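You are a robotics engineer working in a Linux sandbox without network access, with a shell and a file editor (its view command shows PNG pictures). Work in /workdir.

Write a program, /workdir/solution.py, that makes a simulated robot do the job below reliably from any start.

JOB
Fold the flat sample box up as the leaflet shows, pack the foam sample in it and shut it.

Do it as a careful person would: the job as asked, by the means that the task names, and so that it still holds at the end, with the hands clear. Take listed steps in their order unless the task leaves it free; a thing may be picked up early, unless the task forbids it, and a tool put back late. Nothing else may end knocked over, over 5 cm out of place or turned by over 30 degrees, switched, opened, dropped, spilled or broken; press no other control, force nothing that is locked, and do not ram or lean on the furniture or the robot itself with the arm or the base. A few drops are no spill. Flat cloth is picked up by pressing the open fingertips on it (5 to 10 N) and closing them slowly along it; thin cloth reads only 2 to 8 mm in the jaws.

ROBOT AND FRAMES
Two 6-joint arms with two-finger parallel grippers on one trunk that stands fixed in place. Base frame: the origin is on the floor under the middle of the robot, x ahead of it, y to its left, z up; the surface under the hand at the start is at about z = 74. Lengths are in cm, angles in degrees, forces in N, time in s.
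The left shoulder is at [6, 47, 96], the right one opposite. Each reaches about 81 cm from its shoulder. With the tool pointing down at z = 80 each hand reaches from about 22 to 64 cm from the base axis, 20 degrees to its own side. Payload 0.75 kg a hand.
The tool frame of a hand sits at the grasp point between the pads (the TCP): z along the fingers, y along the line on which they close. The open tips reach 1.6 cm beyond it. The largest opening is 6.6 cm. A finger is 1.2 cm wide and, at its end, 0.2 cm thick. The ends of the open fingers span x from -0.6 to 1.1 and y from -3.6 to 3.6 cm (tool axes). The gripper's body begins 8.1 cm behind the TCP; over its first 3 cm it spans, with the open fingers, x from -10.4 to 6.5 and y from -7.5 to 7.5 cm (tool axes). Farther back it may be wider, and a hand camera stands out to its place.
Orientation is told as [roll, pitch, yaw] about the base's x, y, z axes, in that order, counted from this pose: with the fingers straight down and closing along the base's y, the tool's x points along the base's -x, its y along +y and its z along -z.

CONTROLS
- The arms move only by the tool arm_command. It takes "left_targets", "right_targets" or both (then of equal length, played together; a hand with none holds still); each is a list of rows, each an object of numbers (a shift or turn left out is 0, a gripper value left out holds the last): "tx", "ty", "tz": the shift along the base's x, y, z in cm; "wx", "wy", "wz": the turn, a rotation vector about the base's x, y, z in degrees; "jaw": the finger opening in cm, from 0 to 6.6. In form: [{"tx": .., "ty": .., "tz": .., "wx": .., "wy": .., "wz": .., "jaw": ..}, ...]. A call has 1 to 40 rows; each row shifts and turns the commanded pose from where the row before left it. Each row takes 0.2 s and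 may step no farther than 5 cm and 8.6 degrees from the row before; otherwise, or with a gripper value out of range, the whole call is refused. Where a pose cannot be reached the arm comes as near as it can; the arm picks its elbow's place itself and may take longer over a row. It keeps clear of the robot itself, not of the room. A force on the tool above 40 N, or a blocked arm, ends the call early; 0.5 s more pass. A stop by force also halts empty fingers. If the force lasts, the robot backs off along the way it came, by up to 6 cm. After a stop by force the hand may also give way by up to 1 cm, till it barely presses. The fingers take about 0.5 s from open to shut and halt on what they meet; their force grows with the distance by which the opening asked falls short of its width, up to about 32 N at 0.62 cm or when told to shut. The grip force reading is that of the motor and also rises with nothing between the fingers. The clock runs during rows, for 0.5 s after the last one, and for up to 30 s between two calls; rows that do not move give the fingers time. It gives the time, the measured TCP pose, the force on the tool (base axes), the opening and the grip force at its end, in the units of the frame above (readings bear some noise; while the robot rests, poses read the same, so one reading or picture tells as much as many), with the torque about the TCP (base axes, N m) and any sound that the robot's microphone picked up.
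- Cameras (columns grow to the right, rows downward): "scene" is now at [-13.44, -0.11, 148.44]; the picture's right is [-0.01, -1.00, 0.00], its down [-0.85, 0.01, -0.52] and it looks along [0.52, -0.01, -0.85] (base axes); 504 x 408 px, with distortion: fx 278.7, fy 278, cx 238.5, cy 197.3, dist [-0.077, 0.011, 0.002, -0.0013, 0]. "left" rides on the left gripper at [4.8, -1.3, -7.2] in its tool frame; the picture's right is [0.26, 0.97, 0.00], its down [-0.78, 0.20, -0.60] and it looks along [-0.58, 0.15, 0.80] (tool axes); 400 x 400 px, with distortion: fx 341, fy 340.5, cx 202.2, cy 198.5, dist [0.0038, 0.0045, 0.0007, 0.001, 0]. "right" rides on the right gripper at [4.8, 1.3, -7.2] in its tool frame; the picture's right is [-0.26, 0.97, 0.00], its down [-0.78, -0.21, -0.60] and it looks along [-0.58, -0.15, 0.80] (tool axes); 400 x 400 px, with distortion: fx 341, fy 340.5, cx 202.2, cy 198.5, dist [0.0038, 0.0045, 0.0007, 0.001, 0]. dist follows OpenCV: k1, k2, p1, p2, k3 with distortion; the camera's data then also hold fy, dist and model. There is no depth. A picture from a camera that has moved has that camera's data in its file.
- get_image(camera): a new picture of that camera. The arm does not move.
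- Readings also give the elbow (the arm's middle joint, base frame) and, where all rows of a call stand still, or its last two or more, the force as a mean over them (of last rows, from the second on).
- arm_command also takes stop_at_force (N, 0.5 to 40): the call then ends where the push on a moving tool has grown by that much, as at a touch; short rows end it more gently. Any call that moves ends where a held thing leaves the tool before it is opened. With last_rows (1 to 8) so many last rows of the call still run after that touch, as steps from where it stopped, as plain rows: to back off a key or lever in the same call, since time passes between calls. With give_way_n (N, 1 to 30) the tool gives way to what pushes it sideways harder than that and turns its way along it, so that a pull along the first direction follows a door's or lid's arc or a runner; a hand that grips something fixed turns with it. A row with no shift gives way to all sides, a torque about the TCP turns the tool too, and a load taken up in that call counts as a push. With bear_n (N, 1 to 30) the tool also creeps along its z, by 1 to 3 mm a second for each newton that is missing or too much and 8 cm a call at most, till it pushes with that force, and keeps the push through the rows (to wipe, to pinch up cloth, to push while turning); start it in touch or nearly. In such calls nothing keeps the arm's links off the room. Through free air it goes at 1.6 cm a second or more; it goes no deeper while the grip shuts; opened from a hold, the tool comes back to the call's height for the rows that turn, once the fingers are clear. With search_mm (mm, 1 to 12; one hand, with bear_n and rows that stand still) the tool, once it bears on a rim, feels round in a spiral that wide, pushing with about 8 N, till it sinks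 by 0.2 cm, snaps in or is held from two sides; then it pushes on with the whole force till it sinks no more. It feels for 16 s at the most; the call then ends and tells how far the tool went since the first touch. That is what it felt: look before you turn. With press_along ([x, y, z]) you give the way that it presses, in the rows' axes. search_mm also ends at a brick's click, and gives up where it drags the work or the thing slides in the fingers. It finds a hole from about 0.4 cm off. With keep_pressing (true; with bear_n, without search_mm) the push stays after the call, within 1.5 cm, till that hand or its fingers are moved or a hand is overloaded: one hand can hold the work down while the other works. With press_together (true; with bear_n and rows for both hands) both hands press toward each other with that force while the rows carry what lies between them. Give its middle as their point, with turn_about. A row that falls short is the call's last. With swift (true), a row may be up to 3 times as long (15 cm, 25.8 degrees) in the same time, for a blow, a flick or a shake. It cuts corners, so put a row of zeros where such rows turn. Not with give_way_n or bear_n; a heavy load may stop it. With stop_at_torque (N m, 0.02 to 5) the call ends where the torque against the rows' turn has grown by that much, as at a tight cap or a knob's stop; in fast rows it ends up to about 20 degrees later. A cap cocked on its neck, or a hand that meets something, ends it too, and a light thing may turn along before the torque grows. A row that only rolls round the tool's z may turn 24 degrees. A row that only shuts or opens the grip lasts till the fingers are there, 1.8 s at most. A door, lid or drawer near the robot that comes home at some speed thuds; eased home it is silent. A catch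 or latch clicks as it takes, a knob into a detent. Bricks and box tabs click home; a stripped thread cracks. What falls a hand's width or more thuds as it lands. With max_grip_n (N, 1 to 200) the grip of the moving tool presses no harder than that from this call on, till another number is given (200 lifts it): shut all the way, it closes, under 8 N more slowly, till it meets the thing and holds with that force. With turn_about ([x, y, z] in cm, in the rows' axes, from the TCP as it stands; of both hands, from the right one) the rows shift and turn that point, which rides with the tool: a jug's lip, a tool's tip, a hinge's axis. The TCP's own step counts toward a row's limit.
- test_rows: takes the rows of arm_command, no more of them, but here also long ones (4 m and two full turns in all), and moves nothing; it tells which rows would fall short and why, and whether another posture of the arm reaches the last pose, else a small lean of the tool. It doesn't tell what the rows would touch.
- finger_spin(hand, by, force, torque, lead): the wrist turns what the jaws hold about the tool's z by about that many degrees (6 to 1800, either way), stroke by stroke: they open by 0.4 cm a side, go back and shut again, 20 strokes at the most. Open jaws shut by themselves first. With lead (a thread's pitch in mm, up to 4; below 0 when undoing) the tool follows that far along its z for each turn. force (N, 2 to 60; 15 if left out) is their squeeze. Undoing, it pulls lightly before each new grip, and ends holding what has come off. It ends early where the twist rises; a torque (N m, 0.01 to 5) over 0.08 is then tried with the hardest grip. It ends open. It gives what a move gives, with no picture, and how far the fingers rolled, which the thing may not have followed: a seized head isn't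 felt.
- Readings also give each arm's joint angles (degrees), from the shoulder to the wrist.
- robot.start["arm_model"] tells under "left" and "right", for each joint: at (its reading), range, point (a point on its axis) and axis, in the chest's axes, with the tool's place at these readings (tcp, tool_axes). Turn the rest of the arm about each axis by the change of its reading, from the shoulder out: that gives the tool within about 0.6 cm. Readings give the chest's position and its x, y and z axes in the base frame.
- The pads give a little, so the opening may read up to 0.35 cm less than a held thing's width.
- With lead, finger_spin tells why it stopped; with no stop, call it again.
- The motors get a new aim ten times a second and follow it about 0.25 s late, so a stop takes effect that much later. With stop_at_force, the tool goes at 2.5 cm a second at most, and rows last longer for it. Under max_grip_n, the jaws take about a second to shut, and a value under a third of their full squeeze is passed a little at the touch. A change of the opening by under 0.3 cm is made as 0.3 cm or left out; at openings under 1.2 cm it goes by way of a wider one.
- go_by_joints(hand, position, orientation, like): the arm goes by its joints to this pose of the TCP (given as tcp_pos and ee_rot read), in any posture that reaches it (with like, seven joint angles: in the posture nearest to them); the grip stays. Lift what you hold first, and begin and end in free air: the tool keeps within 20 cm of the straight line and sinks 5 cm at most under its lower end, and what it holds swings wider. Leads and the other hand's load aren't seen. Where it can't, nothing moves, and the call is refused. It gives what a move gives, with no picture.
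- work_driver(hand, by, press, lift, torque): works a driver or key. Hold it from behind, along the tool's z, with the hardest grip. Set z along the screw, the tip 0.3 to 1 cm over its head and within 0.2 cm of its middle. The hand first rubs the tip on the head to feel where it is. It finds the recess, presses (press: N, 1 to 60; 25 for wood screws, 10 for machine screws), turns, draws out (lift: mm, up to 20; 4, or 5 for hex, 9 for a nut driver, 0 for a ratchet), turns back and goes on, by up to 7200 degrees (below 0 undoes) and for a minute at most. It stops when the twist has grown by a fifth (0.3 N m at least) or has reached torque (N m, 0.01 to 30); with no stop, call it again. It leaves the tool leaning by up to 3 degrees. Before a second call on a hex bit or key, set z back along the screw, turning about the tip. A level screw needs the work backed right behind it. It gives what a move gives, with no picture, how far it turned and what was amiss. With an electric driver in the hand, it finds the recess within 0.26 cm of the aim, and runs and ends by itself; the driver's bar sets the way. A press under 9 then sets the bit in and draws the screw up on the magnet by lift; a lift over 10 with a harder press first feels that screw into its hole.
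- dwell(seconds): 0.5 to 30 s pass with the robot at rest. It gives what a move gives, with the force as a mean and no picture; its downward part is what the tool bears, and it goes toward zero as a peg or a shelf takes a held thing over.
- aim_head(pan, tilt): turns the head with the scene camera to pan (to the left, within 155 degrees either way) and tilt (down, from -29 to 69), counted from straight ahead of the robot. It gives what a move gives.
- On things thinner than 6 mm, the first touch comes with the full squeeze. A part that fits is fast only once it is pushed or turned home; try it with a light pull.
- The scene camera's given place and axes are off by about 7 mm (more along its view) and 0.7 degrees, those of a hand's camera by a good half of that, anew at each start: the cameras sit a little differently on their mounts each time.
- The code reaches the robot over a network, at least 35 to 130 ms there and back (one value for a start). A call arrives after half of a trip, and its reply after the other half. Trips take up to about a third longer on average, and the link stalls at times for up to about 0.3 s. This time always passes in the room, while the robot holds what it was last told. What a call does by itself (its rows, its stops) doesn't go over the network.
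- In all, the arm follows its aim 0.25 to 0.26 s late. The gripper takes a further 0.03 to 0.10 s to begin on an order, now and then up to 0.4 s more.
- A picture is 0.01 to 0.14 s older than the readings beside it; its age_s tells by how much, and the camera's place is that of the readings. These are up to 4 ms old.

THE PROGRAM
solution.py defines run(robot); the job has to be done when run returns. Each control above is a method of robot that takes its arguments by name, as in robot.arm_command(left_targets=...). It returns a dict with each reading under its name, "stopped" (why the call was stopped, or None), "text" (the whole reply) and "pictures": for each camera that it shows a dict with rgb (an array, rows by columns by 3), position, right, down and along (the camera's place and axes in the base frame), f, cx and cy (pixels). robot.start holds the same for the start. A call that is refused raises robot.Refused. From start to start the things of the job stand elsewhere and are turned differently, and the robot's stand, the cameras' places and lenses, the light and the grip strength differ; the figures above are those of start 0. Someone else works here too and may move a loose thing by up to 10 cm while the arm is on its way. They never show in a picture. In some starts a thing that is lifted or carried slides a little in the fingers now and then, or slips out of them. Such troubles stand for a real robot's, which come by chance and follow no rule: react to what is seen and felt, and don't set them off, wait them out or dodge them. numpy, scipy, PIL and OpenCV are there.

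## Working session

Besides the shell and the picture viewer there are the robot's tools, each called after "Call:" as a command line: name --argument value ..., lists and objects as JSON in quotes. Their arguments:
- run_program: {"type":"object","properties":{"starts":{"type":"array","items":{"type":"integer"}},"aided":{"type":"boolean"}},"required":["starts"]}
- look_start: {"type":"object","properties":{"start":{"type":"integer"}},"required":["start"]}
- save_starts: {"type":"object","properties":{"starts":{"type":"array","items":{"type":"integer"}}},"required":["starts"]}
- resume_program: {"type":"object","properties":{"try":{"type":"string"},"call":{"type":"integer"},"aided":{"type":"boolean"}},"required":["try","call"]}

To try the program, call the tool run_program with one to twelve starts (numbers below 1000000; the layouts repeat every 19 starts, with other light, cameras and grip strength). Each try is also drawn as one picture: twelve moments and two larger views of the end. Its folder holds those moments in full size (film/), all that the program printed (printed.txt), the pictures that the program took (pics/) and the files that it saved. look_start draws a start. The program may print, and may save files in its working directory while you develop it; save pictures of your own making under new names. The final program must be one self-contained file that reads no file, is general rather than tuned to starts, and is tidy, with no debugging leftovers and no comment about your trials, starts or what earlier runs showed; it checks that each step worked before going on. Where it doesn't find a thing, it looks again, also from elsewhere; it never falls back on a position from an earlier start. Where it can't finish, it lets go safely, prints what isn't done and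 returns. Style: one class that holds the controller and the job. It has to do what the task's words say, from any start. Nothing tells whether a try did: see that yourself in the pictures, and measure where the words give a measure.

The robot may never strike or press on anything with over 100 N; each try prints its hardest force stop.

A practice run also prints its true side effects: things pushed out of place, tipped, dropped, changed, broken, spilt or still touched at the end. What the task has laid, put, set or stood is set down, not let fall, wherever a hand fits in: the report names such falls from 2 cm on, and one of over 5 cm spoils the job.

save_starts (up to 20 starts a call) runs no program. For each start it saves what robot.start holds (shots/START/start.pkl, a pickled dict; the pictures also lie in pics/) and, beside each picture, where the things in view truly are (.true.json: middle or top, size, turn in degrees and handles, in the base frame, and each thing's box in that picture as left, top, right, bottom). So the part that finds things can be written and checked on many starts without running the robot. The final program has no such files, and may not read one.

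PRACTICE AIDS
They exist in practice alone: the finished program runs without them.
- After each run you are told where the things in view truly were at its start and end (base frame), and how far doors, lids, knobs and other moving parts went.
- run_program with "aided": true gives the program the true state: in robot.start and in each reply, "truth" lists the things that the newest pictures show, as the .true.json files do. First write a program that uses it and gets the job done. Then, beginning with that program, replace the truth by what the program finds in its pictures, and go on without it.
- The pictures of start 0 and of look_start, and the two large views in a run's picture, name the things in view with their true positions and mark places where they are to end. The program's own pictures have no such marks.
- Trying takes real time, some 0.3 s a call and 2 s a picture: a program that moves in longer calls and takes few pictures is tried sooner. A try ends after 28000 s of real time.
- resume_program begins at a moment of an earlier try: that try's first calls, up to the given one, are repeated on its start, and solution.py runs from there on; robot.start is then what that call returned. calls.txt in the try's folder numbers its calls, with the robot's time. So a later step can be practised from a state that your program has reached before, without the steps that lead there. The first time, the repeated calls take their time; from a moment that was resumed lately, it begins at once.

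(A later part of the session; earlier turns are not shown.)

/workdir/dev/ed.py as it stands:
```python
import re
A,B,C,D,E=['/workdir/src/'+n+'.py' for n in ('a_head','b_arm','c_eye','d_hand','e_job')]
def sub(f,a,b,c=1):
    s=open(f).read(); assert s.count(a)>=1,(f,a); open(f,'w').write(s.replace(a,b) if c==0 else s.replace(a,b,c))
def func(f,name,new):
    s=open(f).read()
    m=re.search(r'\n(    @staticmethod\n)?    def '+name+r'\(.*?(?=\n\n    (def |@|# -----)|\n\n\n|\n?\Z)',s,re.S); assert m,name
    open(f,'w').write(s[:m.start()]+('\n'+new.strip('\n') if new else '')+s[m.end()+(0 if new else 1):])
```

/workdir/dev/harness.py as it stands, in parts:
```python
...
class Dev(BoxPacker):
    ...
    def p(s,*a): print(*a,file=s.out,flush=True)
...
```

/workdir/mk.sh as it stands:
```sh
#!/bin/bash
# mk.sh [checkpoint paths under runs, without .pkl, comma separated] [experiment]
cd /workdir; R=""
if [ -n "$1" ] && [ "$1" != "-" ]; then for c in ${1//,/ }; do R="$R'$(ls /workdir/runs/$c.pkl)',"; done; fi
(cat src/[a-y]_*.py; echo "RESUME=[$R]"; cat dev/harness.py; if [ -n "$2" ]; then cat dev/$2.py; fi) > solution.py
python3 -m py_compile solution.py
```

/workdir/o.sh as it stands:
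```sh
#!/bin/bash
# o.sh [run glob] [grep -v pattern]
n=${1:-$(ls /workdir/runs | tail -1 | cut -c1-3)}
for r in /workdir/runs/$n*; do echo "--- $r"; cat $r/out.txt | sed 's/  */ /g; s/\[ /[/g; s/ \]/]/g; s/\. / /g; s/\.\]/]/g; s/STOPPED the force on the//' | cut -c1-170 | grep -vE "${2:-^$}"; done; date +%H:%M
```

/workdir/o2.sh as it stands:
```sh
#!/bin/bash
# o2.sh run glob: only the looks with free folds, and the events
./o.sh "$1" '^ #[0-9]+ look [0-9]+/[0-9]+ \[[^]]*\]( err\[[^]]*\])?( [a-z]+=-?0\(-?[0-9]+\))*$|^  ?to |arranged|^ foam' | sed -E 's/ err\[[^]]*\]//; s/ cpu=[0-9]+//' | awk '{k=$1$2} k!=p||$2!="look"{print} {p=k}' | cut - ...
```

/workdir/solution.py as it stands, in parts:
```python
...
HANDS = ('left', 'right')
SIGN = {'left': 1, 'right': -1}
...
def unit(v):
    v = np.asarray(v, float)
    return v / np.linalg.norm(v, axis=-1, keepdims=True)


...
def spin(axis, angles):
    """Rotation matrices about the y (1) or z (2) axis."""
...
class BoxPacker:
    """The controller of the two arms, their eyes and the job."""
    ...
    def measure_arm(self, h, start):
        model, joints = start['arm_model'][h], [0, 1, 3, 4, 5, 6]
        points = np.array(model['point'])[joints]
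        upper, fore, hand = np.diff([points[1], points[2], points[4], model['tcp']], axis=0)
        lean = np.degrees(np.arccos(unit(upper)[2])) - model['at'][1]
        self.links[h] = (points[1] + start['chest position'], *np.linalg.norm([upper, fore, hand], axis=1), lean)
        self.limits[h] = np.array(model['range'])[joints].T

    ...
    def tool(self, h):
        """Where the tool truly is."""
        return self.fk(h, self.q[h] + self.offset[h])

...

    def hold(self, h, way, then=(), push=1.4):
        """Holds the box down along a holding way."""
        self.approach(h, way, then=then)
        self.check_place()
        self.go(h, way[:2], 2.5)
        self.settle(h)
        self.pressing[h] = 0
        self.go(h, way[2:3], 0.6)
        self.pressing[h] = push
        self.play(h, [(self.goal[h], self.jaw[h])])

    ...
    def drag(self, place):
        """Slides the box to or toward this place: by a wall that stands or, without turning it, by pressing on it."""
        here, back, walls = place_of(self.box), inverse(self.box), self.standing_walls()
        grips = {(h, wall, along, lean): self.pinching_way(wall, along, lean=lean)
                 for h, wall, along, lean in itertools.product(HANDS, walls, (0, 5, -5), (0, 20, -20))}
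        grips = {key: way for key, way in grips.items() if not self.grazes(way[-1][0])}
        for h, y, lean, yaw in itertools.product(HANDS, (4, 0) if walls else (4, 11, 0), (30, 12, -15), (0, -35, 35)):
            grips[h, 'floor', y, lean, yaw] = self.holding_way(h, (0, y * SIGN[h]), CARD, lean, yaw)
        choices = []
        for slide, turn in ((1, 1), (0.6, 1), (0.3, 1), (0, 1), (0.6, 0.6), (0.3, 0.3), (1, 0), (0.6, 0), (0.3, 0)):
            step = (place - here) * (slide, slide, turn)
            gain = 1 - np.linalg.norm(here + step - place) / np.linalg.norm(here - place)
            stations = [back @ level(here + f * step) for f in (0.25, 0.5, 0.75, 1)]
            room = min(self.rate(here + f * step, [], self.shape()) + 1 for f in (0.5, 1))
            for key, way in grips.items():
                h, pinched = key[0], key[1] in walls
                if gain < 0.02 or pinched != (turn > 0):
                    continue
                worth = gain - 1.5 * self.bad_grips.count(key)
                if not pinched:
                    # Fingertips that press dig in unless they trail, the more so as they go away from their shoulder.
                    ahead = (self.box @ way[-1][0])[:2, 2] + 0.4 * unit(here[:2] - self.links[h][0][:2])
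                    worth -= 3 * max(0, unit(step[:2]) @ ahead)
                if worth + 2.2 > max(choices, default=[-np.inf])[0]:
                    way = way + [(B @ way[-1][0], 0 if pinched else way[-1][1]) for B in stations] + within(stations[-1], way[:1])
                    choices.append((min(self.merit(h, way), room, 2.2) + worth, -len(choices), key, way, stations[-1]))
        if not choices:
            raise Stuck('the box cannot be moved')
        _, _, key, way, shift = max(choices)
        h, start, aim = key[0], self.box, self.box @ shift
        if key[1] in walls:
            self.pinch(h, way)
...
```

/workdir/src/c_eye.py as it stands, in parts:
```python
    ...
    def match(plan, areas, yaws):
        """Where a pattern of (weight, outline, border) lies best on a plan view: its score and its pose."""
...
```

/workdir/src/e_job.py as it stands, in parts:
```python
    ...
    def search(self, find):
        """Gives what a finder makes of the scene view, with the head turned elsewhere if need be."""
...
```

```bash
cd /workdir && head -24 runs/084_start43/texts.txt | cut -c1-150; python3 - <<'E'
import pickle,glob,numpy as np
np.set_printoptions(precision=2,suppress=True,linewidth=200)
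for f in sorted(glob.glob('shots/*/start.pkl'))[:45]:
    s=pickle.load(open(f,'rb'))
    o=[f.split('/')[1]]
    for h in ('left','right'):
        m=s['arm_model'][h]; p=np.array(m['point'])[[0,1,3,4,5,6]]
        up=p[2]-p[1]; fo=p[4]-p[2]
        a=np.degrees(np.arccos(up[2]/np.linalg.norm(up)))
        o+= [h[0],f"at={m['at'][1]:.1f} lean={a-m['at'][1]:.2f}", f"{np.linalg.norm(up):.2f} {np.linalg.norm(fo):.2f}"]
    print(*o)
E
grep -h sightings runs/08[234]*/out.txt | cut -c1-140
```

```text
1 start clock: 0.0
left_tcp_pos: [32.93, 46.95, 97.17]
left_ee_rot: [0.1, 0.4, 0.0]
left_force: [-0.3, -0.4, 0.0]
left_moment: [0.01, -0.04, -0.03]
left_opening: 6.6
left_finger_force: 0.1
left_joint angles: [0.2, -13.9, 0.0, 122.2, -0.1, 72.2, 0.2]
left_elbow: [4.6, 47.01, 126.6]
right_tcp_pos: [28.82, 1.97, 94.41]
right_ee_rot: [-0.8, 0.4, 0.1]
right_force: [-0.8, -0.4, -0.8]
right_moment: [0.03, -0.01, 0.0]
right_opening: 6.6
right_finger_force: 0.3
right_joint angles: [65.0, 41.6, 0.0, 48.6, 0.1, 90.8, 64.8]
right_elbow: [16.29, -24.89, 114.51]
chest position: [0.01, 0.02, 95.99]
chest axes: [[1.0, 0.0, 0.0], [0.0, 1.0, 0.0], [0.0, 0.0, 1.0]]
head pan, tilt: [26.1, 52.6]
1 arm_command clock: 2.0
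left_tcp_pos: [28.0, 39.96, 104.03]
left_ee_rot: [-0.2, -0.4, -0.1]
left_force: [2.0, 1.0, -6.7]
0 l at=15.2 lean=11.22 30.59 30.00 r at=11.2 lean=11.24 30.58 29.99
1 l at=8.6 lean=11.22 30.59 30.00 r at=19.8 lean=11.22 30.59 30.00
10 l at=-4.1 lean=11.23 30.59 30.00 r at=39.1 lean=11.22 30.58 30.01
100 l at=-11.4 lean=11.53 30.59 30.00 r at=48.5 lean=11.23 30.58 30.00
101 l at=-0.3 lean=11.24 30.58 30.00 r at=32.3 lean=11.22 30.58 30.00
102 l at=2.6 lean=11.23 30.58 30.00 r at=32.2 lean=11.23 30.59 29.99
103 l at=7.2 lean=11.24 30.59 29.99 r at=21.7 lean=11.23 30.59 30.00
104 l at=11.5 lean=11.23 30.58 30.00 r at=23.5 lean=11.22 30.59 30.00
105 l at=-6.1 lean=11.22 30.58 30.00 r at=32.5 lean=11.23 30.58 30.00
106 l at=4.6 lean=11.22 30.59 30.00 r at=28.5 lean=11.23 30.59 29.99
107 l at=8.2 lean=11.22 30.58 30.00 r at=18.1 lean=11.24 30.59 30.00
108 l at=7.3 lean=11.23 30.58 30.00 r at=20.5 lean=11.23 30.59 30.00
109 l at=9.7 lean=11.22 30.58 30.00 r at=21.4 lean=11.22 30.58 30.01
11 l at=0.0 lean=11.23 30.59 30.00 r at=33.1 lean=11.22 30.58 30.00
110 l at=-5.6 lean=11.22 30.59 30.00 r at=34.1 lean=11.24 30.59 30.00
111 l at=5.9 lean=11.22 30.58 30.00 r at=21.3 lean=11.23 30.59 30.00
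112 l at=20.7 lean=11.23 30.59 30.00 r at=8.7 lean=11.22 30.58 30.00
113 l at=15.9 lean=11.23 30.58 30.00 r at=15.1 lean=11.23 30.58 30.00
114 l at=20.1 lean=11.23 30.59 29.99 r at=5.9 lean=11.22 30.58 30.00
115 l at=-3.3 lean=11.24 30.58 30.00 r at=19.1 lean=11.23 30.58 30.00
116 l at=8.1 lean=11.24 30.58 30.00 r at=25.4 lean=11.23 30.59 30.00
117 l at=16.6 lean=11.24 30.59 30.00 r at=15.4 lean=11.23 30.58 30.00
118 l at=19.5 lean=11.23 30.58 29.99 r at=17.0 lean=11.23 30.59 30.00
119 l at=-11.7 lean=12.09 30.58 30.00 r at=52.8 lean=11.24 30.59 30.00
12 l at=9.8 lean=11.23 30.58 30.00 r at=20.0 lean=11.23 30.58 30.00
120 l at=10.8 lean=11.23 30.59 29.99 r at=35.0 lean=11.23 30.58 30.01
121 l at=-5.4 lean=11.22 30.59 30.00 r at=40.8 lean=11.22 30.58 30.00
122 l at=3.3 lean=11.22 30.58 30.00 r at=2.5 lean=11.22 30.58 30.00
123 l at=15.4 lean=11.23 30.59 30.00 r at=13.9 lean=11.22 30.58 30.00
124 l at=6.1 lean=11.23 30.58 30.00 r at=6.3 lean=11.23 30.59 30.00
125 l at=0.4 lean=11.23 30.58 30.00 r at=38.2 lean=11.22 30.59 30.00
126 l at=15.3 lean=11.23 30.58 30.00 r at=29.1 lean=11.24 30.59 30.00
127 l at=3.3 lean=11.22 30.59 30.01 r at=35.4 lean=11.22 30.58 30.00
128 l at=10.2 lean=11.22 30.58 30.00 r at=22.8 lean=11.23 30.59 29.99
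129 l at=-0.0 lean=11.23 30.58 30.00 r at=39.8 lean=11.23 30.59 29.99
13 l at=9.8 lean=11.23 30.59 30.00 r at=21.0 lean=11.22 30.58 30.00
130 l at=5.6 lean=11.23 30.58 29.99 r at=24.3 lean=11.21 30.59 30.00
131 l at=19.2 lean=11.23 30.58 30.00 r at=11.7 lean=11.23 30.58 30.00
132 l at=15.8 lean=11.23 30.59 30.00 r at=15.1 lean=11.23 30.58 30.00
133 l at=27.0 lean=11.23 30.59 30.00 r at=7.0 lean=11.22 30.59 30.01
134 l at=15.1 lean=11.21 30.59 30.01 r at=25.7 lean=11.23 30.58 30.00
135 l at=13.0 lean=11.22 30.59 30.00 r at=16.5 lean=11.23 30.58 30.00
136 l at=15.8 lean=11.22 30.59 30.00 r at=11.3 lean=11.23 30.58 30.00
137 l at=19.7 lean=11.23 30.59 30.00 r at=13.1 lean=11.22 30.58 30.01
138 l at=-9.2 lean=11.23 30.59 30.00 r at=6.2 lean=11.23 30.59 30.00
 sightings [7, 7] cost 32 [ 0.1 -0.4  0.9 -2.1 -0.7 -0.8] [ 0.5  0.2 -0.3  0.1 -1.7 -0.8] table [53.  17.   0.5] leaflet [61.5 27.5  1.5]
 sightings [7, 7] cost 22 [-1.1 -0.  -0.   3.1 -2.1 -0.2] [-0.9 -0.1  0.2  2.4 -2.2  0.4] table [44.  21.   0.5] leaflet [52.  13.   1.5]
 sightings [7, 7] cost 23 [-1.6 -0.   0.1  5.  -0.2 -0.3] [ 0.9  0.4 -0.1 -3.2  0.5 -0.9] table [53.  16.   0.5] leaflet [60.5 11.5 -1.5]
 sightings [7, 7] cost 26 [-0.7 -0.1  0.1  1.4  1.8  2.3] [ 1.5  0.4 -0.9 -3.   1.2  3.5] table [44.  23.  42.5] leaflet [54.  27.  45.5]
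 sightings [7, 7] cost 33 [ 0.2 -0.4  0.8 -2.2 -0.7 -0.6] [ 0.5  0.1  0.   0.1 -1.9 -0.5] table [53.  17.   0.5] leaflet [61.5 27.5  2.5]
 sightings [7, 7] cost 26 [-0.7 -0.1  0.2  1.5  1.8  2.5] [ 1.5  0.3 -0.7 -3.   1.1  3.4] table [43. 24. 44.] leaflet [54. 27. 45.]
 sightings [7, 7] cost 25 [-1.2 -0.  -0.1  3.1 -2.  -0.7] [-0.8 -0.   0.1  2.4 -2.2  0.7] table [44.5 20.5  0.5] leaflet [52.5 13.   1.5]
 sightings [7, 7] cost 14 [-0.3 -0.2  0.2  1.1  0.1  1.6] [-0.2  0.1 -0.3  0.8  0.5 -2.6] table [43.  16.5  0.5] leaflet [51.  20.   0.5]
 sightings [7, 7] cost 42 [ 0.1 -0.3  0.8 -2.2 -0.7 -0.7] [ 0.5  0.2 -0.2  0.2 -1.7 -0.9] table [53.  17.   0.5] leaflet [61.5 27.5  1.5]
 sightings [7, 7] cost 21 [ 1.3  0.2 -0.2 -3.2  0.5 -1.3] [ 0.5  0.3 -0.3 -2.   1.6 -1.3] table [43.  11.5 -1. ] leaflet [50.   8.5 -3. ]
 sightings [7, 7] cost 41 [ 1.  -5.3  5.3 -1.8 -1.4 -2.8] [-0.6  0.  -0.2  1.   0.1  3.2] table [41.5 26.5  3.5] leaflet [52.5 33.5 -5.5]
 sightings [7, 7] cost 30 [-1.3 -0.1 -0.   3.1 -2.  -0.2] [-0.8 -0.2  0.2  2.4 -2.2  0.1] table [44.5 21.5 -1. ] leaflet [52. 13.  1.]
```

```bash
cd /workdir && ./o2.sh '084_start41' | head -70; ./o2.sh '084_start50'
```

```text
--- /workdir/runs/084_start41
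== get_ready call 0 t=0
 sightings [7, 7] cost 21 [1.3 0.2 -0.2 -3.2 0.5 -1.3] [0.5 0.3 -0.3 -2 1.6 -1.3] table [43 11.5 -1] leaflet [50 8.5 -3]
== raise_sides call 40 t=98
 carry foam [33 -19.1 20.3]
 drag to [29.4 2.5 13.3]
 #87 look 126/11 [30 3.6 13.4] fs=1(0)
 #103 look 127/8 [29.6 3.8 15.2] fs=6(5)
 #111 look 121/14 [29.6 3.8 15.3] fs=18(18)
 #119 look 258/6 [29.4 3.7 15.1] fs=79(82) ffe=-1 fbe=2(-1)
 carry foam [52.8 -25.9 89.3]
 #136 look 258/5 [29.4 3.7 15.1] fs=79(82) ffe=-1 fbe=2(-1)
 drag to [37.5 -9 15]
 #149 look 279/18 [36.6 -6.7 13.1] fs=78 ffe=1(-1) fbe=3
 LET GO <run_path>.Stuck: there is no room to work
== raise_sides2 call 149 t=304
 #150 look 279/18 [36.6 -6.7 13.1] fs=78 ffe=1(-1) fbe=3
 drag to [37.9 -12.9 21.1]
 #163 look 309/17 [37.8 -11.9 11.6] fs=79(80) ffe=2(-1) fbe=4
 drag to [37.2 -13.1 19.6]
 #172 look 286/12 [37.4 -12.8 19] fs=79(82) ffe=2(-1) fbe=2
 #194 look 294/20 [38.1 -11.9 18.1] fs=78(82) ffe=0(-1) fbe=2 ns=16(14) nw=12
 carry foam [58.3 -31.9 45]
 #211 look 295/20 [38.1 -11.9 18.1] fs=78(82) ffe=-0(-1) fbe=2 ns=16(14) nw=13
 drag to [40.6 -21.9 44.1]
 #223 look 342/15 [40.8 -20.1 15.9] fs=77(81) ffe=-0(-1) fbe=2 ns=16(15) nw=14
 drag to [41.5 -22.6 41.9]
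 #233 look 307/4 [41.8 -22 41.5] fs=79(82) ffe=-1(-1) fbe=1(-0) ns=18(15) nw=14(13)
 #253 look 342/1 [42.1 -21.9 42.3] fs=79(82) ffe=0(-1) fbe=2(-0) ns=86(85) nfe=2(-0) nbe=2(-0) nw=15(13)
== fold_ears call 253 t=528
 #254 look 341/1 [42.1 -21.9 42.3] ffe=0(-1) fbe=2(-0) nfe=2(-0) nbe=2(-0)
 drag to [33.1 1.5 4]
 #265 look 385/17 [36.4 -7.8 3.4] ffe=2(-1) fbe=3 nfe=1(-0) nbe=1
 #283 look 378/17 [36.4 -7.8 3.2] ffe=2(-1) fbe=3 nfe=1(-0) nbe=87
 #300 look 394/17 [36.3 -7.8 3] ffe=2(-1) fbe=3 nfe=88(88) nbe=87
 drag to [33.1 1.5 4]
 #312 look 420/4 [33.7 0.3 2.3] ffe=1(-1) fbe=2(-0) nfe=89(87) nbe=93(88)
 #332 look 415/3 [33.6 0.4 2.5] ffe=1(-1) fbe=88(88) nfe=88(87) nbe=92(88)
 drag to [31.9 2.5 -4]
 #344 look 407/3 [32.3 2.5 -4.3] ffe=1(-1) fbe=88(88) nfe=88(87) nbe=91(88)
 #366 look 390/2 [32.3 2.5 -4.6] ffe=87 fbe=88(88) nfe=88(87) nbe=91(88)
== fold_front call 366 t=791
 #367 look 388/2 [32.3 2.5 -4.6] front=5(0) inner=-7(-0)
 drag to [35.6 9 -2]
 #379 look 392/2 [35.4 8.5 -4] front=5 inner=-7(-0)
 #398 look 293/5 [34.9 8.5 -3.9] front=46(43) inner=-6(1)
 #408 look 195/13 [35.2 8.6 -2.5] top=90(74) inner=90(106) fs=79(89)
 #416 heard click, click
 #421 look 381/2 [35.2 8.5 -2.7] front=87 inner=90 fs=79(89)
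== prepare_lid call 421 t=893
 #422 look 386/1 [35 8.3 -2.6] back=5(0) lid=-4(-0) flap=-1(0) fw=-2(0) nw=13(13)
 #448 look 270/23 [35.2 8.2 -3.1] back=36(31) lid=26(32) flap=4(2) fw=0(0) nw=13(13)
 drag to [36.2 3.5 19]
 #466 look 393/7 [36.2 3.5 18.8] back=34(29) lid=26(30) flap=2(2) fw=-0(0) nw=12(13)
 #485 look 330/59 [36.9 4 19.3] back=31(29) lid=27(31) flap=-3(-4) fw=87(88) nw=4
 #496 look 360/31 [37.3 4.4 18.5] back=30(29) lid=30(31) flap=-15(-6) fw=80 nw=94(87)
 drag to [35 3.5 19]
 #502 look 379/15 [36.6 4.2 19.7] flap=-15(-6) fw=80(88)
 #512 look 489/3 [33.8 3.3 19.9] back=27(27) lid=30(30) flap=-6(-6) fw=85(88) nw=91(87)
 #530 look 285/147 [33.7 5.6 21.9] back=26(28) lid=39(31) flap=-2(-5) fw=88(91) nw=92(87)
 #540 look 308/28 [34.7 4 19.5] back=34(29) lid=25(31) flap=-12(-8) fw=88(91) nw=93(88)
 drag to [36.2 2.2 4]
 #555 look 490/20 [35.6 2.4 5.7] back=30(28) lid=27(30) flap=-7(-8) fw=85(91) nw=91(88)
 #571 look 415/12 [35.6 2.7 6.1] back=3(6) lid=30(26) flap=62(65) fw=89(91) nw=91(88)
== pack_foam call 574 t=1254
 #575 look 569/7 [35.6 2.7 5.8] back=2(6) lid=30(26)
 carry foam [61.4 -40.7 45.8]
 #592 look 569/7 [35.6 2.7 5.8] back=2(6) lid=31(26)
== shut_lid call 592 t=1288
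 #593 look 566/7 [35.6 2.7 5.9] back=2(6) lid=31(26) flap=61(65)
--- /workdir/runs/084_start50
== get_ready call 0 t=0
 sightings [7, 7] cost 30 [-1.3 -0.1 -0 3.1 -2 -0.2] [-0.8 -0.2 0.2 2.4 -2.2 0.1] table [44.5 21.5 -1] leaflet [52 13 1]
== raise_sides call 40 t=105
 carry foam [34 -11.8 92.2]
 drag to [30.6 2.5 -10.1]
 drag to [30.6 2.5 -9.8]
 #104 look 117/23 [30.7 2.6 -10.3] fs=15(15)
 #112 look 276/3 [30.5 2.7 -10.8] fs=81 ffe=-2(-1) fbe=3(-1)
 carry foam [55.7 -23.2 89.2]
 #130 look 276/3 [30.5 2.7 -10.9] fs=81 ffe=-2(-1) fbe=3(-1)
 drag to [40 -11.5 23]
 #143 look 305/4 [40 -11.2 22.7] fs=82 ffe=1(-1) fbe=3
 #165 look 305/8 [39.9 -11 22.1] fs=81 ffe=-1(-1) fbe=2 ns=16(16) nw=9
 #183 look 368/5 [39.9 -10.9 22.4] fs=81 ffe=0(-1) fbe=3 ns=88(89) nfe=-13(-16) nbe=-16 nw=8
== fold_ears call 183 t=411
 #184 look 369/4 [39.9 -10.9 22.3] ffe=0(-1) fbe=3 nfe=-13(-16) nbe=-16
 #187 look 314/7 [40 -10.9 22.3] nw=8(16)
 #194 look 301/16 [40.1 -11 22.4] nw=8(16)
 #205 look 386/5 [40 -11.1 21.7] ffe=0(-1) fbe=3 nfe=89(88) nbe=-16
 drag to [35.6 2.5 7]
 #216 look 418/2 [36 2.5 6.5] ffe=1 fbe=4(-0) nfe=90(88) nbe=-17(-16) nw=8(16)
 #218 look 357/8 [36 2.5 6.5] nw=8(16)
 #225 look 358/15 [36 2.5 6.5] nw=8(16)
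 #238 look 403/1 [36 2.6 6.9] ffe=1 fbe=87(88) nfe=90(88) nbe=-17(-16) nw=8(16)
 drag to [35 1.2 0]
 #247 look 415/1 [35.1 1.5 -0.4] ffe=1(-1) fbe=88(88) nfe=91(88) nbe=-16(-16) nw=8(16)
 #249 look 342/13 [35.1 1.5 -0.3] nw=8(16)
 #256 look 335/30 [35.1 1.5 -0.2] nw=8(16)
 #266 look 410/1 [35 1.4 -0.6] ffe=87(88) fbe=88(88) nfe=91(88) nbe=-17(-16)
 drag to [40 -10 15]
 #278 look 380/3 [38 -5.1 14.6] ffe=89(88) fbe=90 nfe=89(88) nbe=-17
 drag to [40 -10 15]
 #290 look 401/5 [39.9 -10 14.6] ffe=89(88) fbe=89 nfe=89(88) nbe=-16
 #313 look 421/3 [39.7 -9.7 13.5] ffe=89(88) fbe=90 nfe=89(88) nbe=88
== fold_front call 313 t=716
 #314 look 421/4 [39.6 -9.7 13.3] front=6(0) inner=-11(-0)
 drag to [38.1 -2.8 4]
 #316 look 321/12 [39.7 -9.7 13.3] inner=-11(-0)
 #325 look 386/11 [38.2 -2.5 3.1] front=5(0) inner=-9(-0)
 #327 look 258/24 [38.3 -2.5 3.1] inner=-9(-0)
 #331 look 293/19 [38.1 -2.7 2.6] inner=-9(-0)
 #344 look 284/13 [38 -2.8 2.6] front=47(44) inner=-3(1)
 #359 look 244/6 [38.2 -2.6 3.6] top=90(72) inner=90(108)
 #365 heard click, click
 #371 look 399/2 [38 -2.6 3.3] front=90(90) inner=88(88)
== prepare_lid call 371 t=838
 #372 look 411/2 [38 -2.6 3.6] back=5(-0) lid=-5(0) flap=-3(-0) fw=-2(0) nw=9(16)
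 drag to [36.2 2.5 3]
 #384 look 438/0 [36.2 2.5 2.9] back=5(0) lid=-5(0) flap=-3(-0) fw=-1(0) nw=11(16)
 #407 look 287/19 [36.6 2.7 2.6] back=31(26) lid=27(33) flap=4(2) fw=-0(0) nw=15(16)
 drag to [38.8 -7.8 27]
 #421 look 404/4 [38.6 -7.5 27.4] back=30 lid=26(32) flap=5(2) fw=0(0) nw=14(16)
 #439 look 466/15 [38.5 -7.5 29] back=27(26) lid=32(33) flap=-2(-3) fw=88(89) nw=13
 #450 look 389/13 [38.3 -7.2 30] back=29(25) lid=29(34) flap=-1(-3) fw=88 nw=94(92)
 drag to [36.2 2.2 4]
 #464 look 542/11 [36.2 2.5 3.5] back=27(25) lid=30(33) flap=-1(-3) fw=87(89) nw=95(92)
 #482 look 409/21 [36.2 2.7 4] back=12(12) lid=24(23) flap=66(67) fw=86(89) nw=94(92)
== pack_foam call 485 t=1112
 #486 look 573/10 [36.2 2.7 3.1] back=8(12) lid=27(23)
 carry foam [58.7 -31.7 45]
 #504 look 574/11 [36.2 2.7 3.1] back=7(12) lid=28(23)
== shut_lid call 504 t=1148
 #505 look 572/11 [36.2 2.7 3.4] back=6(12) lid=30(23) flap=62(66)
 #514 look 370/10 [36.3 2.7 3.5] back=84(83) lid=42(42) flap=63(66)
 #516 look 190/36 [36.3 2.7 3.7] back=90(90) lid=64(62) flap=58(66)
 #525 look 223/40 [36.7 1.7 3] back=86(89) lid=87(84)
 #532 look 353/0 [36.7 0.7 3.5] back=86(88) lid=98 flap=88
end 532 1226.5
#532 final [35.8 0.7 3.5] front=90 top=89 inner=90 back=88 ffe=90 fbe=90 nfe=90
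05:25
```

```bash
cd /workdir && cat > dev/forces.py <<'E'
import re,glob,sys,numpy as np
np.set_printoptions(precision=1,suppress=True,linewidth=200)
def calls(run):
    t=open(run+'/texts.txt').read(); out={}
    for m in re.finditer(r'(?m)^(\d+) (\w+) (.*?)(?=^\d+ \w+ |\Z)',t,re.S): out[int(m[1])]=m[3]
    return out
def val(txt,k):
    m=re.search(k+r': (\[.*?\])',txt); return np.array(eval(m[1])) if m else None
if __name__=='__main__':
  for run in sorted(glob.glob('runs/'+sys.argv[1]+'*')):
    c=calls(run); tr=open(run+'/trace.txt').read().split('\n')
    for i,l in enumerate(tr):
        m=re.match(r'#(\d+) (\w+):(\d+)<(\w+):\d+ (\w):',l)
        if not m or not re.search(sys.argv[2],m[2]+'<'+m[4]): continue
        h={'l':'left','r':'right'}[m[5]]; t=c[int(m[1])]
        p=val(t,h+'_tcp_pos'); lever=np.hypot(p[0]-6,p[1]-47*(1 if h=='left' else -1))
        print(run[5:],m[1],m[2],m[3],m[4],m[5],f'lever {lever:.0f}',val(t,h+'_force'),re.search(r'miss\[.*?\]',l)[0],'STOP' if 'stopped' in t else '')
E
python3 dev/forces.py 08[34] 'hold<drag|^drag' | awk '{$1=$1};1' | grep -v 'hold 1149' | cut -c5-120 | head -120
```

```text
start20 66 hold 1140 drag l lever 41 [-6.6 4.2 4.3] miss[ 0.1 0. -0.1]
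start20 69 hold 1143 drag l lever 41 [-8.8 3.9 8.2] miss[-0. -0.1 -0.1]
start20 70 hold 1145 drag l lever 41 [-10.7 10.1 19.9] miss[-0.1 -0. -0. ]
start20 71 drag 1301 drag l lever 42 [ 0.8 -0.6 3. ] miss[-1.5 -4. -0. ] STOP
start20 77 hold 1140 drag l lever 42 [-4.6 1.6 4.6] miss[ 0. 0.2 -0.1]
start20 79 hold 1143 drag l lever 42 [-6.9 2.5 8.2] miss[-0.1 -0. -0.1]
start20 80 hold 1145 drag l lever 42 [ 1.9 3.2 20.8] miss[-0.1 -0. -0. ]
start20 81 drag 1301 drag l lever 42 [0.3 1.3 4. ] miss[-1.6 -4.5 -0.1] STOP
start20 87 hold 1140 drag l lever 42 [-7.8 4.2 4.4] miss[0. 0.1 0.2]
start20 89 hold 1143 drag l lever 42 [-1.3 0.7 5.7] miss[ 0. 0. -0.1]
start20 90 hold 1145 drag l lever 42 [-13.1 8.3 18.9] miss[-0.1 0.1 0. ]
start20 91 drag 1301 drag l lever 43 [ 0.6 -0.4 2.4] miss[-1.5 -3.5 -0.1] STOP
start20 97 hold 1140 drag l lever 42 [-6.7 3.9 4.9] miss[ 0.2 -0.1 0. ]
start20 100 hold 1143 drag l lever 42 [-8.2 6.7 9.4] miss[ 0.1 -0. -0.1]
start20 101 hold 1145 drag l lever 42 [-9.5 7.7 21.6] miss[ 0.1 -0. -0. ]
start20 102 drag 1301 drag l lever 43 [0.9 1. 5. ] miss[-1.6 -3.2 -0.1] STOP
start27 66 hold 1140 drag r lever 65 [-2.5 -4.1 2.9] miss[ 0. -0.2 -0.2]
start27 69 hold 1143 drag r lever 65 [-12.5 -15.5 3.3] miss[-0.1 -0.3 -0.2]
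start27 70 hold 1145 drag r lever 65 [-5.6 -6.8 9.7] miss[-0.1 -0.2 -0.1]
start27 71 drag 1301 drag r lever 55 [ 6.7 14.1 11.4] miss[ 0.3 -0.9 -0.1]
start27 72 drag 1302 drag r lever 54 [ 4.1 14.5 11.2] miss[ 0.6 -1. -0.1]
start27 120 drag 1301 drag l lever 54 [-9.7 8.1 2.1] miss[-0. -0. -0.1]
start27 121 drag 1302 drag l lever 53 [ 8.4 -6.2 9.2] miss[-0. -0. 0.1]
start27 151 drag 1301 drag l lever 56 [-11.5 9.8 1.9] miss[ 0. -0.1 -0.2]
start27 152 drag 1302 drag l lever 56 [-11.2 10.7 1.3] miss[-0. 0.1 -0. ]
start27 180 drag 1301 drag l lever 60 [-9.8 10.2 1.7] miss[ 0.1 0. -0.1]
start27 181 drag 1302 drag l lever 60 [-10.4 10.2 2.4] miss[ 0. 0.1 -0.1]
start27 224 drag 1301 drag l lever 61 [-9.9 11.2 3.3] miss[ 0. -0.1 0.1]
start27 225 drag 1302 drag l lever 61 [-11.9 10.7 2. ] miss[-0. 0.1 -0. ]
start27 251 drag 1301 drag l lever 59 [ 11.6 -10.3 -3.8] miss[0. 0. 0.2]
start27 252 drag 1302 drag l lever 59 [10.5 -9.3 -4.5] miss[-0.1 -0.2 0.1]
start27 279 drag 1301 drag l lever 59 [-4.7 5.3 2.8] miss[-0. 0. 0.1]
start27 280 drag 1302 drag l lever 59 [12. -9.7 -6.2] miss[ 0.1 -0.1 0.1]
start27 328 drag 1301 drag l lever 62 [-12. 10. 2.] miss[ 0.1 -0.1 -0.1]
start27 329 drag 1302 drag l lever 62 [-13.4 11.7 4. ] miss[ 0. -0.1 0.1]
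start27 372 drag 1301 drag l lever 62 [12.4 -9.8 -2. ] miss[-0.3 0. -0.4]
start27 373 drag 1302 drag l lever 61 [ 12.2 -10.9 0.5] miss[-0.2 0.1 -0.4]
start27 414 drag 1301 drag l lever 59 [ 12.4 -11.4 -0.4] miss[-0. 0.2 0. ]
start27 415 drag 1302 drag l lever 59 [ 10.2 -10.3 0.1] miss[ 0. -0. 0.1]
start31 63 hold 1140 drag r lever 59 [ -6.8 -13.3 3.6] miss[ 0.2 0. -0. ]
start31 67 hold 1143 drag r lever 59 [ -7. -12.4 3.7] miss[-0.1 -0.2 -0.2]
start31 68 hold 1145 drag r lever 59 [-2.5 -8.9 14.5] miss[-0.1 -0.2 0. ]
start31 69 drag 1301 drag r lever 51 [ 4.9 15. 11.3] miss[ 0.3 -1. -0.1]
start31 70 drag 1302 drag r lever 50 [ 0.4 10.4 14.3] miss[ 0.3 -0.9 -0. ]
start31 128 drag 1301 drag l lever 60 [-9.3 11.2 2.5] miss[ 0. -0.1 -0.2]
start31 129 drag 1302 drag l lever 60 [-8.4 11.4 3.9] miss[ 0.1 0.2 -0.2]
start35 63 hold 1140 drag r lever 56 [-1.4 -2.9 3.1] miss[-0.1 -0.3 -0.4]
start35 67 hold 1143 drag r lever 56 [-6. -9.1 5.4] miss[ 0. 0. -0.1]
start35 68 hold 1145 drag r lever 56 [ 0.4 -2.8 16.7] miss[ 0. -0. 0.]
start35 69 drag 1301 drag r lever 51 [ 0.7 13.7 15.5] miss[ 1.1 -1.2 -0.1]
start35 70 drag 1302 drag r lever 50 [-4.2 8.9 15.2] miss[ 1.4 -1. -0.1]
start35 105 drag 1301 drag l lever 58 [-13.4 14.9 1.2] miss[ 0. -0.2 -0.2]
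start35 106 drag 1302 drag l lever 58 [-13.2 16.1 1.8] miss[ 0. 0.2 -0.1]
start35 140 drag 1301 drag l lever 59 [-9.9 11. 2.4] miss[-0.1 -0.1 -0.3]
start35 141 drag 1302 drag l lever 60 [-10.3 10.9 4.3] miss[-0.2 0.1 -0.3]
start35 149 drag 1301 drag r lever 57 [16.8 9.2 -4.8] miss[ 0.1 -0.2 -0.1]
start35 150 drag 1302 drag r lever 57 [13.9 8.8 -4.9] miss[ 0. 0.1 -0.1]
start35 214 drag 1301 drag r lever 58 [-12. -14.8 2.1] miss[-0.2 -0.3 -0.3]
start35 215 drag 1302 drag r lever 58 [14.1 16.5 -4.7] miss[ 0.1 -0.2 0.1]
start35 247 drag 1301 drag l lever 55 [-7. 7.2 3. ] miss[ 0.1 -0.1 -0. ]
start35 248 drag 1302 drag l lever 56 [-8.1 8.6 2.3] miss[-0. -0. -0.]
start35 259 drag 1301 drag l lever 60 [-6.6 12.4 2.7] miss[ 0.1 -0.1 -0.2]
start35 260 drag 1302 drag l lever 60 [-6.5 12.2 2.3] miss[ 0. 0. -0.]
start35 288 drag 1301 drag l lever 48 [ 5.4 -12.5 -5.2] miss[ 0.1 -0.1 0.3]
start35 289 drag 1302 drag l lever 48 [-1.9 2.3 -5.2] miss[ 0. -0.1 -0. ]
start35 373 drag 1301 drag r lever 43 [ 6.4 8.8 -2.2] miss[-0. -0.1 -0.2]
start35 374 drag 1302 drag r lever 43 [ 5.8 8.7 -1.2] miss[-0.1 -0.1 -0.1]
start35 414 drag 1301 drag r lever 48 [-4.5 -9.9 2.5] miss[ 0.1 -0.3 0. ]
start35 415 drag 1302 drag r lever 48 [ 4.8 12.5 -5.5] miss[ 0.1 0. -0. ]
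start39 61 hold 1152 drag l lever 42 [ 1.1 -0.1 9. ] miss[-0. 0. -0.3]
start39 62 hold 1154 drag l lever 42 [-1.8 2.1 17.3] miss[-0. 0. -0.3]
start39 63 drag 1329 drag l lever 51 [-6.8 17. 13.9] miss[-0.8 -0.3 -0.4]
start39 64 drag 1330 drag l lever 51 [14.9 -7.2 17.2] miss[-1.5 -0.6 -0.4]
start39 96 drag 1329 drag l lever 61 [-12.7 10.2 2.1] miss[-0.1 -0.1 -0.3]
start39 97 drag 1330 drag l lever 61 [-13.6 11.1 3.5] miss[-0.2 0. -0.1]
start39 131 drag 1329 drag l lever 58 [ 13.3 -10.9 -5.2] miss[-0. 0.1 -0.1]
start39 132 drag 1330 drag l lever 58 [ 11.9 -11. -5.2] miss[-0. -0. 0.1]
start39 162 drag 1329 drag l lever 63 [-17.5 13.5 2.2] miss[-0. -0.1 -0.1]
start39 163 drag 1330 drag l lever 63 [-17.3 13.2 2.9] miss[-0. -0.1 0. ]
start39 225 drag 1329 drag l lever 56 [12.9 -9.1 -3.1] miss[-0.4 -0. -0. ]
start39 226 drag 1330 drag l lever 55 [12.5 -9. -3.2] miss[-0. 0. -0.]
start39 258 drag 1329 drag l lever 61 [-11.7 12.2 2.3] miss[-0.1 0. -0.3]
start39 259 drag 1330 drag l lever 61 [-6. 7.3 4.3] miss[-0.1 -0. -0.1]
start39 331 drag 1329 drag l lever 59 [ 13.1 -12.5 0.5] miss[-0.1 0.1 0.1]
start39 332 drag 1330 drag l lever 59 [ 13.2 -10.5 -0.2] miss[ 0. -0.1 0. ]
start41 64 hold 1152 drag l lever 45 [-3.2 7.1 5.8] miss[-0.1 0.2 -0.3]
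start41 65 hold 1154 drag l lever 45 [-6.3 8.8 10.6] miss[-0.1 0.2 -0.3]
start41 66 drag 1329 drag l lever 47 [-3. 14.8 11.7] miss[-0.6 -0.2 -0.3]
start41 67 drag 1330 drag l lever 47 [ 7.2 0.9 14.6] miss[-1. -0.2 -0.3]
start41 143 hold 1152 drag r lever 52 [-5.8 -7.5 5.5] miss[ 0.1 0.1 -0. ]
start41 144 hold 1154 drag r lever 52 [-8.1 -8.9 10.2] miss[-0. 0.1 -0. ]
start41 145 drag 1329 drag r lever 47 [2. 9.5 8.5] miss[ 0.9 -0.9 0. ]
start41 146 drag 1330 drag r lever 47 [-10.4 -1.9 8.4] miss[ 0.8 -0.5 -0. ]
start41 157 hold 1152 drag r lever 48 [-6. -5.4 4.7] miss[-0. 0. -0.2]
start41 158 hold 1154 drag r lever 48 [-8.4 -8.4 11.7] miss[-0.1 -0. 0. ]
start41 159 drag 1329 drag r lever 45 [ 3.4 10.1 10.9] miss[ 0.4 -1. -0. ]
start41 160 drag 1330 drag r lever 44 [ 3.4 10.9 12.6] miss[ 0.6 -0.9 0. ]
start41 168 drag 1329 drag r lever 54 [-10.5 -6.7 2.5] miss[-0.1 -0. 0.1]
start41 169 drag 1330 drag r lever 54 [13.6 6.4 -4.1] miss[ 0.1 -0. 0. ]
start41 217 hold 1152 drag r lever 46 [-3. -0.2 5.8] miss[ 0.2 0.1 -0.1]
start41 218 hold 1154 drag r lever 46 [-0.7 -0.9 11.1] miss[0.1 0.1 0. ]
start41 219 drag 1329 drag r lever 42 [ 3.1 8.9 11.7] miss[ 0.3 -0.9 0. ]
start41 220 drag 1330 drag r lever 42 [-1.9 8.8 15.5] miss[ 0.3 -1. 0.1]
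start41 229 drag 1329 drag r lever 55 [-15. -6.3 2.6] miss[-0.1 0. -0.1]
start41 230 drag 1330 drag r lever 55 [14.5 6.3 -3.7] miss[-0.2 -0.1 0.1]
start41 261 drag 1329 drag r lever 44 [ -5.5 -10.4 1.8] miss[-0.1 0. -0. ]
start41 262 drag 1330 drag r lever 44 [ 6.7 10.5 -5.3] miss[-0.1 -0.1 -0.1]
start41 306 hold 1152 drag l lever 59 [-0.4 0.9 3.6] miss[-0.3 0.3 -0.9]
start41 307 hold 1154 drag l lever 59 [-2.2 1.4 4.9] miss[-0.1 0.1 -0.1]
start41 308 drag 1329 drag l lever 50 [ 5.8 -10. 8. ] miss[-0.3 0.2 -0.1]
start41 309 drag 1330 drag l lever 49 [ 8.5 -10.6 5.6] miss[-0.5 0.2 -0.1]
start41 340 drag 1329 drag l lever 54 [10.1 -8.7 -6.2] miss[ 0.1 -0. 0.2]
start41 341 drag 1330 drag l lever 54 [-0.5 0.2 -5. ] miss[ 0.1 -0.2 0.1]
start41 373 hold 1152 drag l lever 48 [-4.7 6. 5.2] miss[ 0. 0. -0.1]
start41 374 hold 1154 drag l lever 48 [-3.5 5.5 11.1] miss[-0. 0.1 -0.1]
start41 375 drag 1329 drag l lever 45 [-0.1 -8.7 10.2] miss[ 0.5 0.9 -0. ]
start41 376 drag 1330 drag l lever 45 [ 5.4 -9.8 3.6] miss[ 0.5 0.8 -0.1]
start41 461 drag 1329 drag r lever 54 [10.7 13.9 0.8] miss[0.1 0.1 0.1]
start41 462 drag 1330 drag r lever 54 [ -9.9 -12.1 3.5] miss[0.2 0.3 0. ]
start41 508 drag 1329 drag l lever 51 [ 3.2 -2.1 4.4] miss[-0.3 -0.1 -0.1]
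```

```bash
cd /workdir && cat > /tmp/e.py <<'E'
exec(open('dev/ed.py').read())
sub(B,"""        lean = np.degrees(np.arccos(unit(upper)[2])) - model['at'][1]
""","""        outward, _, upward = upper @ spin(2, -SIGN[h] * model['at'][0])
        lean = np.degrees(np.arctan2(outward, upward)) - model['at'][1]
""") if 'np.arccos(unit(upper)' in open(B).read() else sub(A,"""        lean = np.degrees(np.arccos(unit(upper)[2])) - model['at'][1]
""","""        outward, _, upward = upper @ spin(2, -SIGN[h] * model['at'][0])
        lean = np.degrees(np.arctan2(outward, upward)) - model['at'][1]
""")
sub(D,"""        self.pressing[h] = push
""","""        self.pressing[h] = push * min(1, np.linalg.norm(self.lever(h, self.tool(h))) / 48)
""")
sub(D,"""    def hold(self, h, way, then=(), push=1.4):
""","""    def lever(self, h, T):
        \"\"\"The level line from a shoulder to this pose; the shorter it is, the harder the hand presses.\"\"\"
        return T[:2, 3] - self.links[h][0][:2]

    def hold(self, h, way, then=(), push=1.4):
""")
sub(D,"(4, 0) if walls else (4, 11, 0), (30","(4, 0) if walls else (4, 11, 0, -6, -11), (30")
sub(D,"""                    ahead = (self.box @ way[-1][0])[:2, 2] + 0.4 * unit(here[:2] - self.links[h][0][:2])
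                    worth -= 3 * max(0, unit(step[:2]) @ ahead)
""","""                    T = self.box @ way[-1][0]
                    worth -= 3 * max(0, unit(step[:2]) @ (T[:2, 2] + 0.4 * unit(self.lever(h, T))))
                    worth -= 0.1 * max(0, 44 - np.linalg.norm(self.lever(h, T)))
""")
E
python3 /tmp/e.py && ./mk.sh - && grep -n "outward, _" solution.py && cat dev/pl.sh && sed -n 1,80p dev/pl*.py | head -120
```

```text
203:        outward, _, upward = upper @ spin(2, -SIGN[h] * model['at'][0])
#!/bin/bash
cd /workdir; a=(); b=(); i=0; for n in ${@:-$(seq 0 18)}; do if ((i++%2)); then a+=($n); else b+=($n); fi; done
python3 dev/plan.py ${a[@]} > /tmp/o1.txt 2>&1 &  python3 dev/plan.py ${b[@]} > /tmp/o2.txt 2>&1; wait
cat /tmp/o2.txt /tmp/o1.txt | sed 's/  */ /g; s/\[ /[/g; s/ \]/]/g; s/\. / /g; s/\.\]/]/g' | cut -c1-200 > /tmp/o.txt
awk '/^[0-9]/{printf "%s\n%s:",(NR>1?" drags " d " foams " f:""),$1; d=0;f=0; next} /drag to/{d++} /^ foam/{f++} /STUCK|!!|rows|Error/{printf "%s",$0} END{print " drags " d " foams " f}' /tmp/o.txt
exec(open('/workdir/dev/pics.py').read())
import time
TB=[(44.5,8,0),(53,18,2),(47.5,16,0),(43,14,0),(53.5,4.5,0),(45,27,-1),(43.5,22,0),(46.5,25,3),(43,24.5,42.5),(50.5,12.5,-1),(48.5,25.5,0),(55.5,24.5,-1)]
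def setup(n,cls=BoxPacker):
    class R: start=pickle.load(open(f'/workdir/shots/{n}/start.pkl','rb'))
    b=cls(R)
    for h in HANDS: b.goal[h]=b.home(h)
    b.box,L,b.foam=truths(n)
    v=b.develop(dict(R.start['pictures']['scene'],name='scene'))
    t,l=b.find_table(v)
    b.table=level(TB[n]) if n<12 else t
    b.leaflet=L if L is not None else (l if l is not None else b.table@level((8,5,0))@pose((0,0,-TABLE)))
    return b
class Sim(BoxPacker):
    """No robot: motions only check their ways."""
    notes=None
    def say(s,*a): print('   ',*a)
    def play(s,h,steps,**o):
        q=np.array([p for p,_ in steps]); lw=s.leeway(h,q); rm=min(s.room(h,p,j) for p,j in steps)
        if lw<1 or rm<0.5:
            import inspect
            s.say('!!',h,f'leeway {lw:.0f} room {rm:.1f}',[f.function+':'+str(f.lineno) for f in inspect.stack(0)[1:6] if f.function not in('move','go')])
        s.goal[h],s.jaw[h]=steps[-1]; s.q[h]=s.goal[h]; s.rows=getattr(s,'rows',0)+len(steps)
        s.reading=dict(s.reading); s.reading[h+'_opening']=4 if o.get('max_grip_n')==4 or h in s.carrying else .6
    def dwell(s,t): s.clicks=2
    def look(s,free=None,hand=None):
        if free and 'front' in free and s.fold['front']>75: s.fold.update(front=90,top=90,inner=90)
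        if hand: s.fold[list(free)[0]]=18
        for k in free or {}:
            if 'wing' in k and s.fold[k]>50: s.fold[k]=90
    def take_stock(s,free=None): pass
    def snap(s,c): return None
    def foam_stayed(s): return True
    def fit_foam(s,v,f): return f
    def drag(s,place,*a,**k):
        super().drag(place,*a,**k); s.say('drag to',place,'got',place_of(s.box))
    def carry_foam(s,t,*a,**k):
        f=s.foam; super().carry_foam(t,*a,**k); s.say('foam',place_of(f),'->',place_of(s.foam))
    def arrange(s,o,*a,**k):
        t=time.process_time(); r=super().arrange(o,*a,**k)
        s.say('arranged',r,place_of(s.box),f'rate {s.rate(place_of(s.box),o[r],s.edge_points(np.eye(4),s.fold)[0][::3]):.1f} {time.process_time()-t:.0f}s'); return r
    def let_go(s):
        import traceback; s.say(traceback.format_exc()[-500:]); raise SystemExit
if __name__=='__main__':
  for n in map(int,sys.argv[1:]):
    b=setup(n,Sim); print(n,place_of(b.box),'table',place_of(b.table),'leaflet',place_of(b.leaflet),'foam',place_of(b.foam),flush=True)
    try:
        for st in (b.raise_sides,b.fold_ears,b.fold_front,b.prepare_lid,b.pack_foam,b.shut_lid): st()
        print('    rows',b.rows)
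    except Stuck as e:
        import traceback; print('    STUCK',st.__name__,e,[f'{f.name}:{f.lineno}' for f in traceback.extract_tb(e.__traceback__)])
```

```bash
cd /workdir && python3 - <<'E'
exec(open('solution.py').read().split('\nimport pickle, time')[0])
import pickle,glob
for n in ('0','100','119','138'):
    class R: start=pickle.load(open(f'shots/{n}/start.pkl','rb'))
    b=BoxPacker(R); print(n,[round(float(b.links[h][4]),2) for h in HANDS])
E
dev/pl.sh
```

```text
0 [11.22, 11.24]
100 [11.23, 11.23]
119 [11.23, 11.24]
138 [11.23, 11.23]

0: rows 3306 drags 10 foams 3
2: rows 2829 drags 7 foams 2
4: rows 2705 drags 5 foams 2
6: rows 3054 drags 7 foams 3
8: rows 3084 drags 7 foams 2
10: rows 2631 drags 5 foams 2
12: rows 3121 drags 8 foams 2
14: rows 2842 drags 8 foams 2
16: rows 3011 drags 8 foams 2
18: rows 2782 drags 6 foams 2
1: rows 2775 drags 6 foams 2
3: rows 3417 drags 11 foams 4
5: !! left leeway -0 room 1.8 ['travel:451', 'go_home:1181', 'drag:1339', 'drag:36', 'arrange:1284'] rows 3520 drags 10 foams 4
7: rows 2619 drags 5 foams 2
9: rows 3038 drags 8 foams 2
11: rows 2655 drags 5 foams 2
13: rows 2832 drags 6 foams 2
15: rows 2751 drags 7 foams 2
17: STUCK shut_lid the right hand finds no free way ['<module>:48', 'shut_lid:1791', 'tuck_flap:1824', 'approach:1115', 'travel:451', 'route:447'] drags 5 foams 2
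```

```bash
cd /workdir && awk '/^17 /{p=1} /^(1|3|5|7|9|11|13|15) /{p=0} p' /tmp/o.txt; awk '/^5 /{p=1} /^7 /{p=0} p' /tmp/o.txt | head -24
```

```text
17 [35.8 1.5 15] table [49 12 0.5] leaflet [55.8 15.8 5] foam [33.1 -18.4 -139]
 foam [33.1 -18.4 -139] -> [59 -26 -90]
 arranged ('left', 4.5, 5) [35.8 1.5 15] rate 3.5 2s
 drag to [40 2.5 11] got [40 2.5 11]
 arranged ('left', 4, 0, 14) [40 2.5 11] rate 3.5 1s
 drag to [41.2 2.2 11] got [41.2 2.2 11]
 arranged ('right', -4.5, 5) [41.2 2.2 11] rate 3.5 1s
 arranged ('far back ear', 2) [41.2 2.2 11] rate 2.6 0s
 arranged ('near front ear', 2) [41.2 2.2 11] rate 2.5 0s
 drag to [36.2 1 0] got [36.2 1 -0]
 arranged ('far front ear', 2) [36.2 1 -0] rate 3.5 0s
 drag to [36.9 2.2 2] got [36.9 2.2 2]
 arranged front [36.9 2.2 2] rate 2.2 1s
 arranged lid [36.9 2.2 2] rate 3.5 0s
 drag to [31.9 -1.2 0] got [31.9 -1.2 0]
 arranged lid [31.9 -1.2 0] rate 2.2 1s
 arranged 0 [31.9 -1.2 0] rate 3.5 0s
 foam [59 -26 -90] -> [31.9 -0.9 0]
 arranged shut [31.9 -1.2 0] rate 2.7 0s
 STUCK shut_lid the right hand finds no free way ['<module>:48', 'shut_lid:1791', 'tuck_flap:1824', 'approach:1115', 'travel:451', 'route:447']
5 [32 28.4 -6] table [45 27 -1] leaflet [51.7 32 -5] foam [38.2 -4.1 107]
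 foam [38.2 -4.1 107] -> [59 -26 180]
 drag to [31.2 0 -6] got [31.6 11.4 -6]
 drag to [31.2 0 -6] got [31.2 0 -6]
 arranged ('right', -4.5, 5) [31.2 0 -6] rate 3.5 2s
 drag to [38.8 -1.2 17] got [38.8 -1.2 17]
 arranged ('left', 4, 0, 14) [38.8 -1.2 17] rate 3.5 1s
 foam [59 -26 180] -> [65 -26 -135]
 drag to [42.5 -9 25] got [42.5 -9 17]
 drag to [42.5 -9 25] got [42.5 -9 21.8]
 arranged ('right', -4.5, 5) [42.5 -9 21.8] rate 3.0 6s
 arranged ('near front ear', 2) [42.5 -9 21.8] rate 2.5 0s
 drag to [32.5 1.5 4] got [32.5 1.5 4]
 arranged ('far back ear', 2) [32.5 1.5 4] rate 3.5 1s
 arranged ('far front ear', 2) [32.5 1.5 4] rate 2.7 0s
 !! left leeway -0 room 1.8 ['travel:451', 'go_home:1181', 'drag:1339', 'drag:36', 'arrange:1284']
 drag to [40.6 1.2 23] got [40.6 1.3 23]
 arranged ('near back ear', 2) [40.6 1.3 23] rate 3.5 1s
 drag to [37.5 2.5 5] got [37.5 2.5 5]
 arranged front [37.5 2.5 5] rate 2.2 1s
 arranged lid [37.5 2.5 5] rate 2.4 0s
 drag to [39.4 2.2 31] got [39.4 2.2 31]
 arranged lid [39.4 2.2 31] rate 3.5 1s
 drag to [36.2 2.2 4] got [36.2 2.3 4]
```

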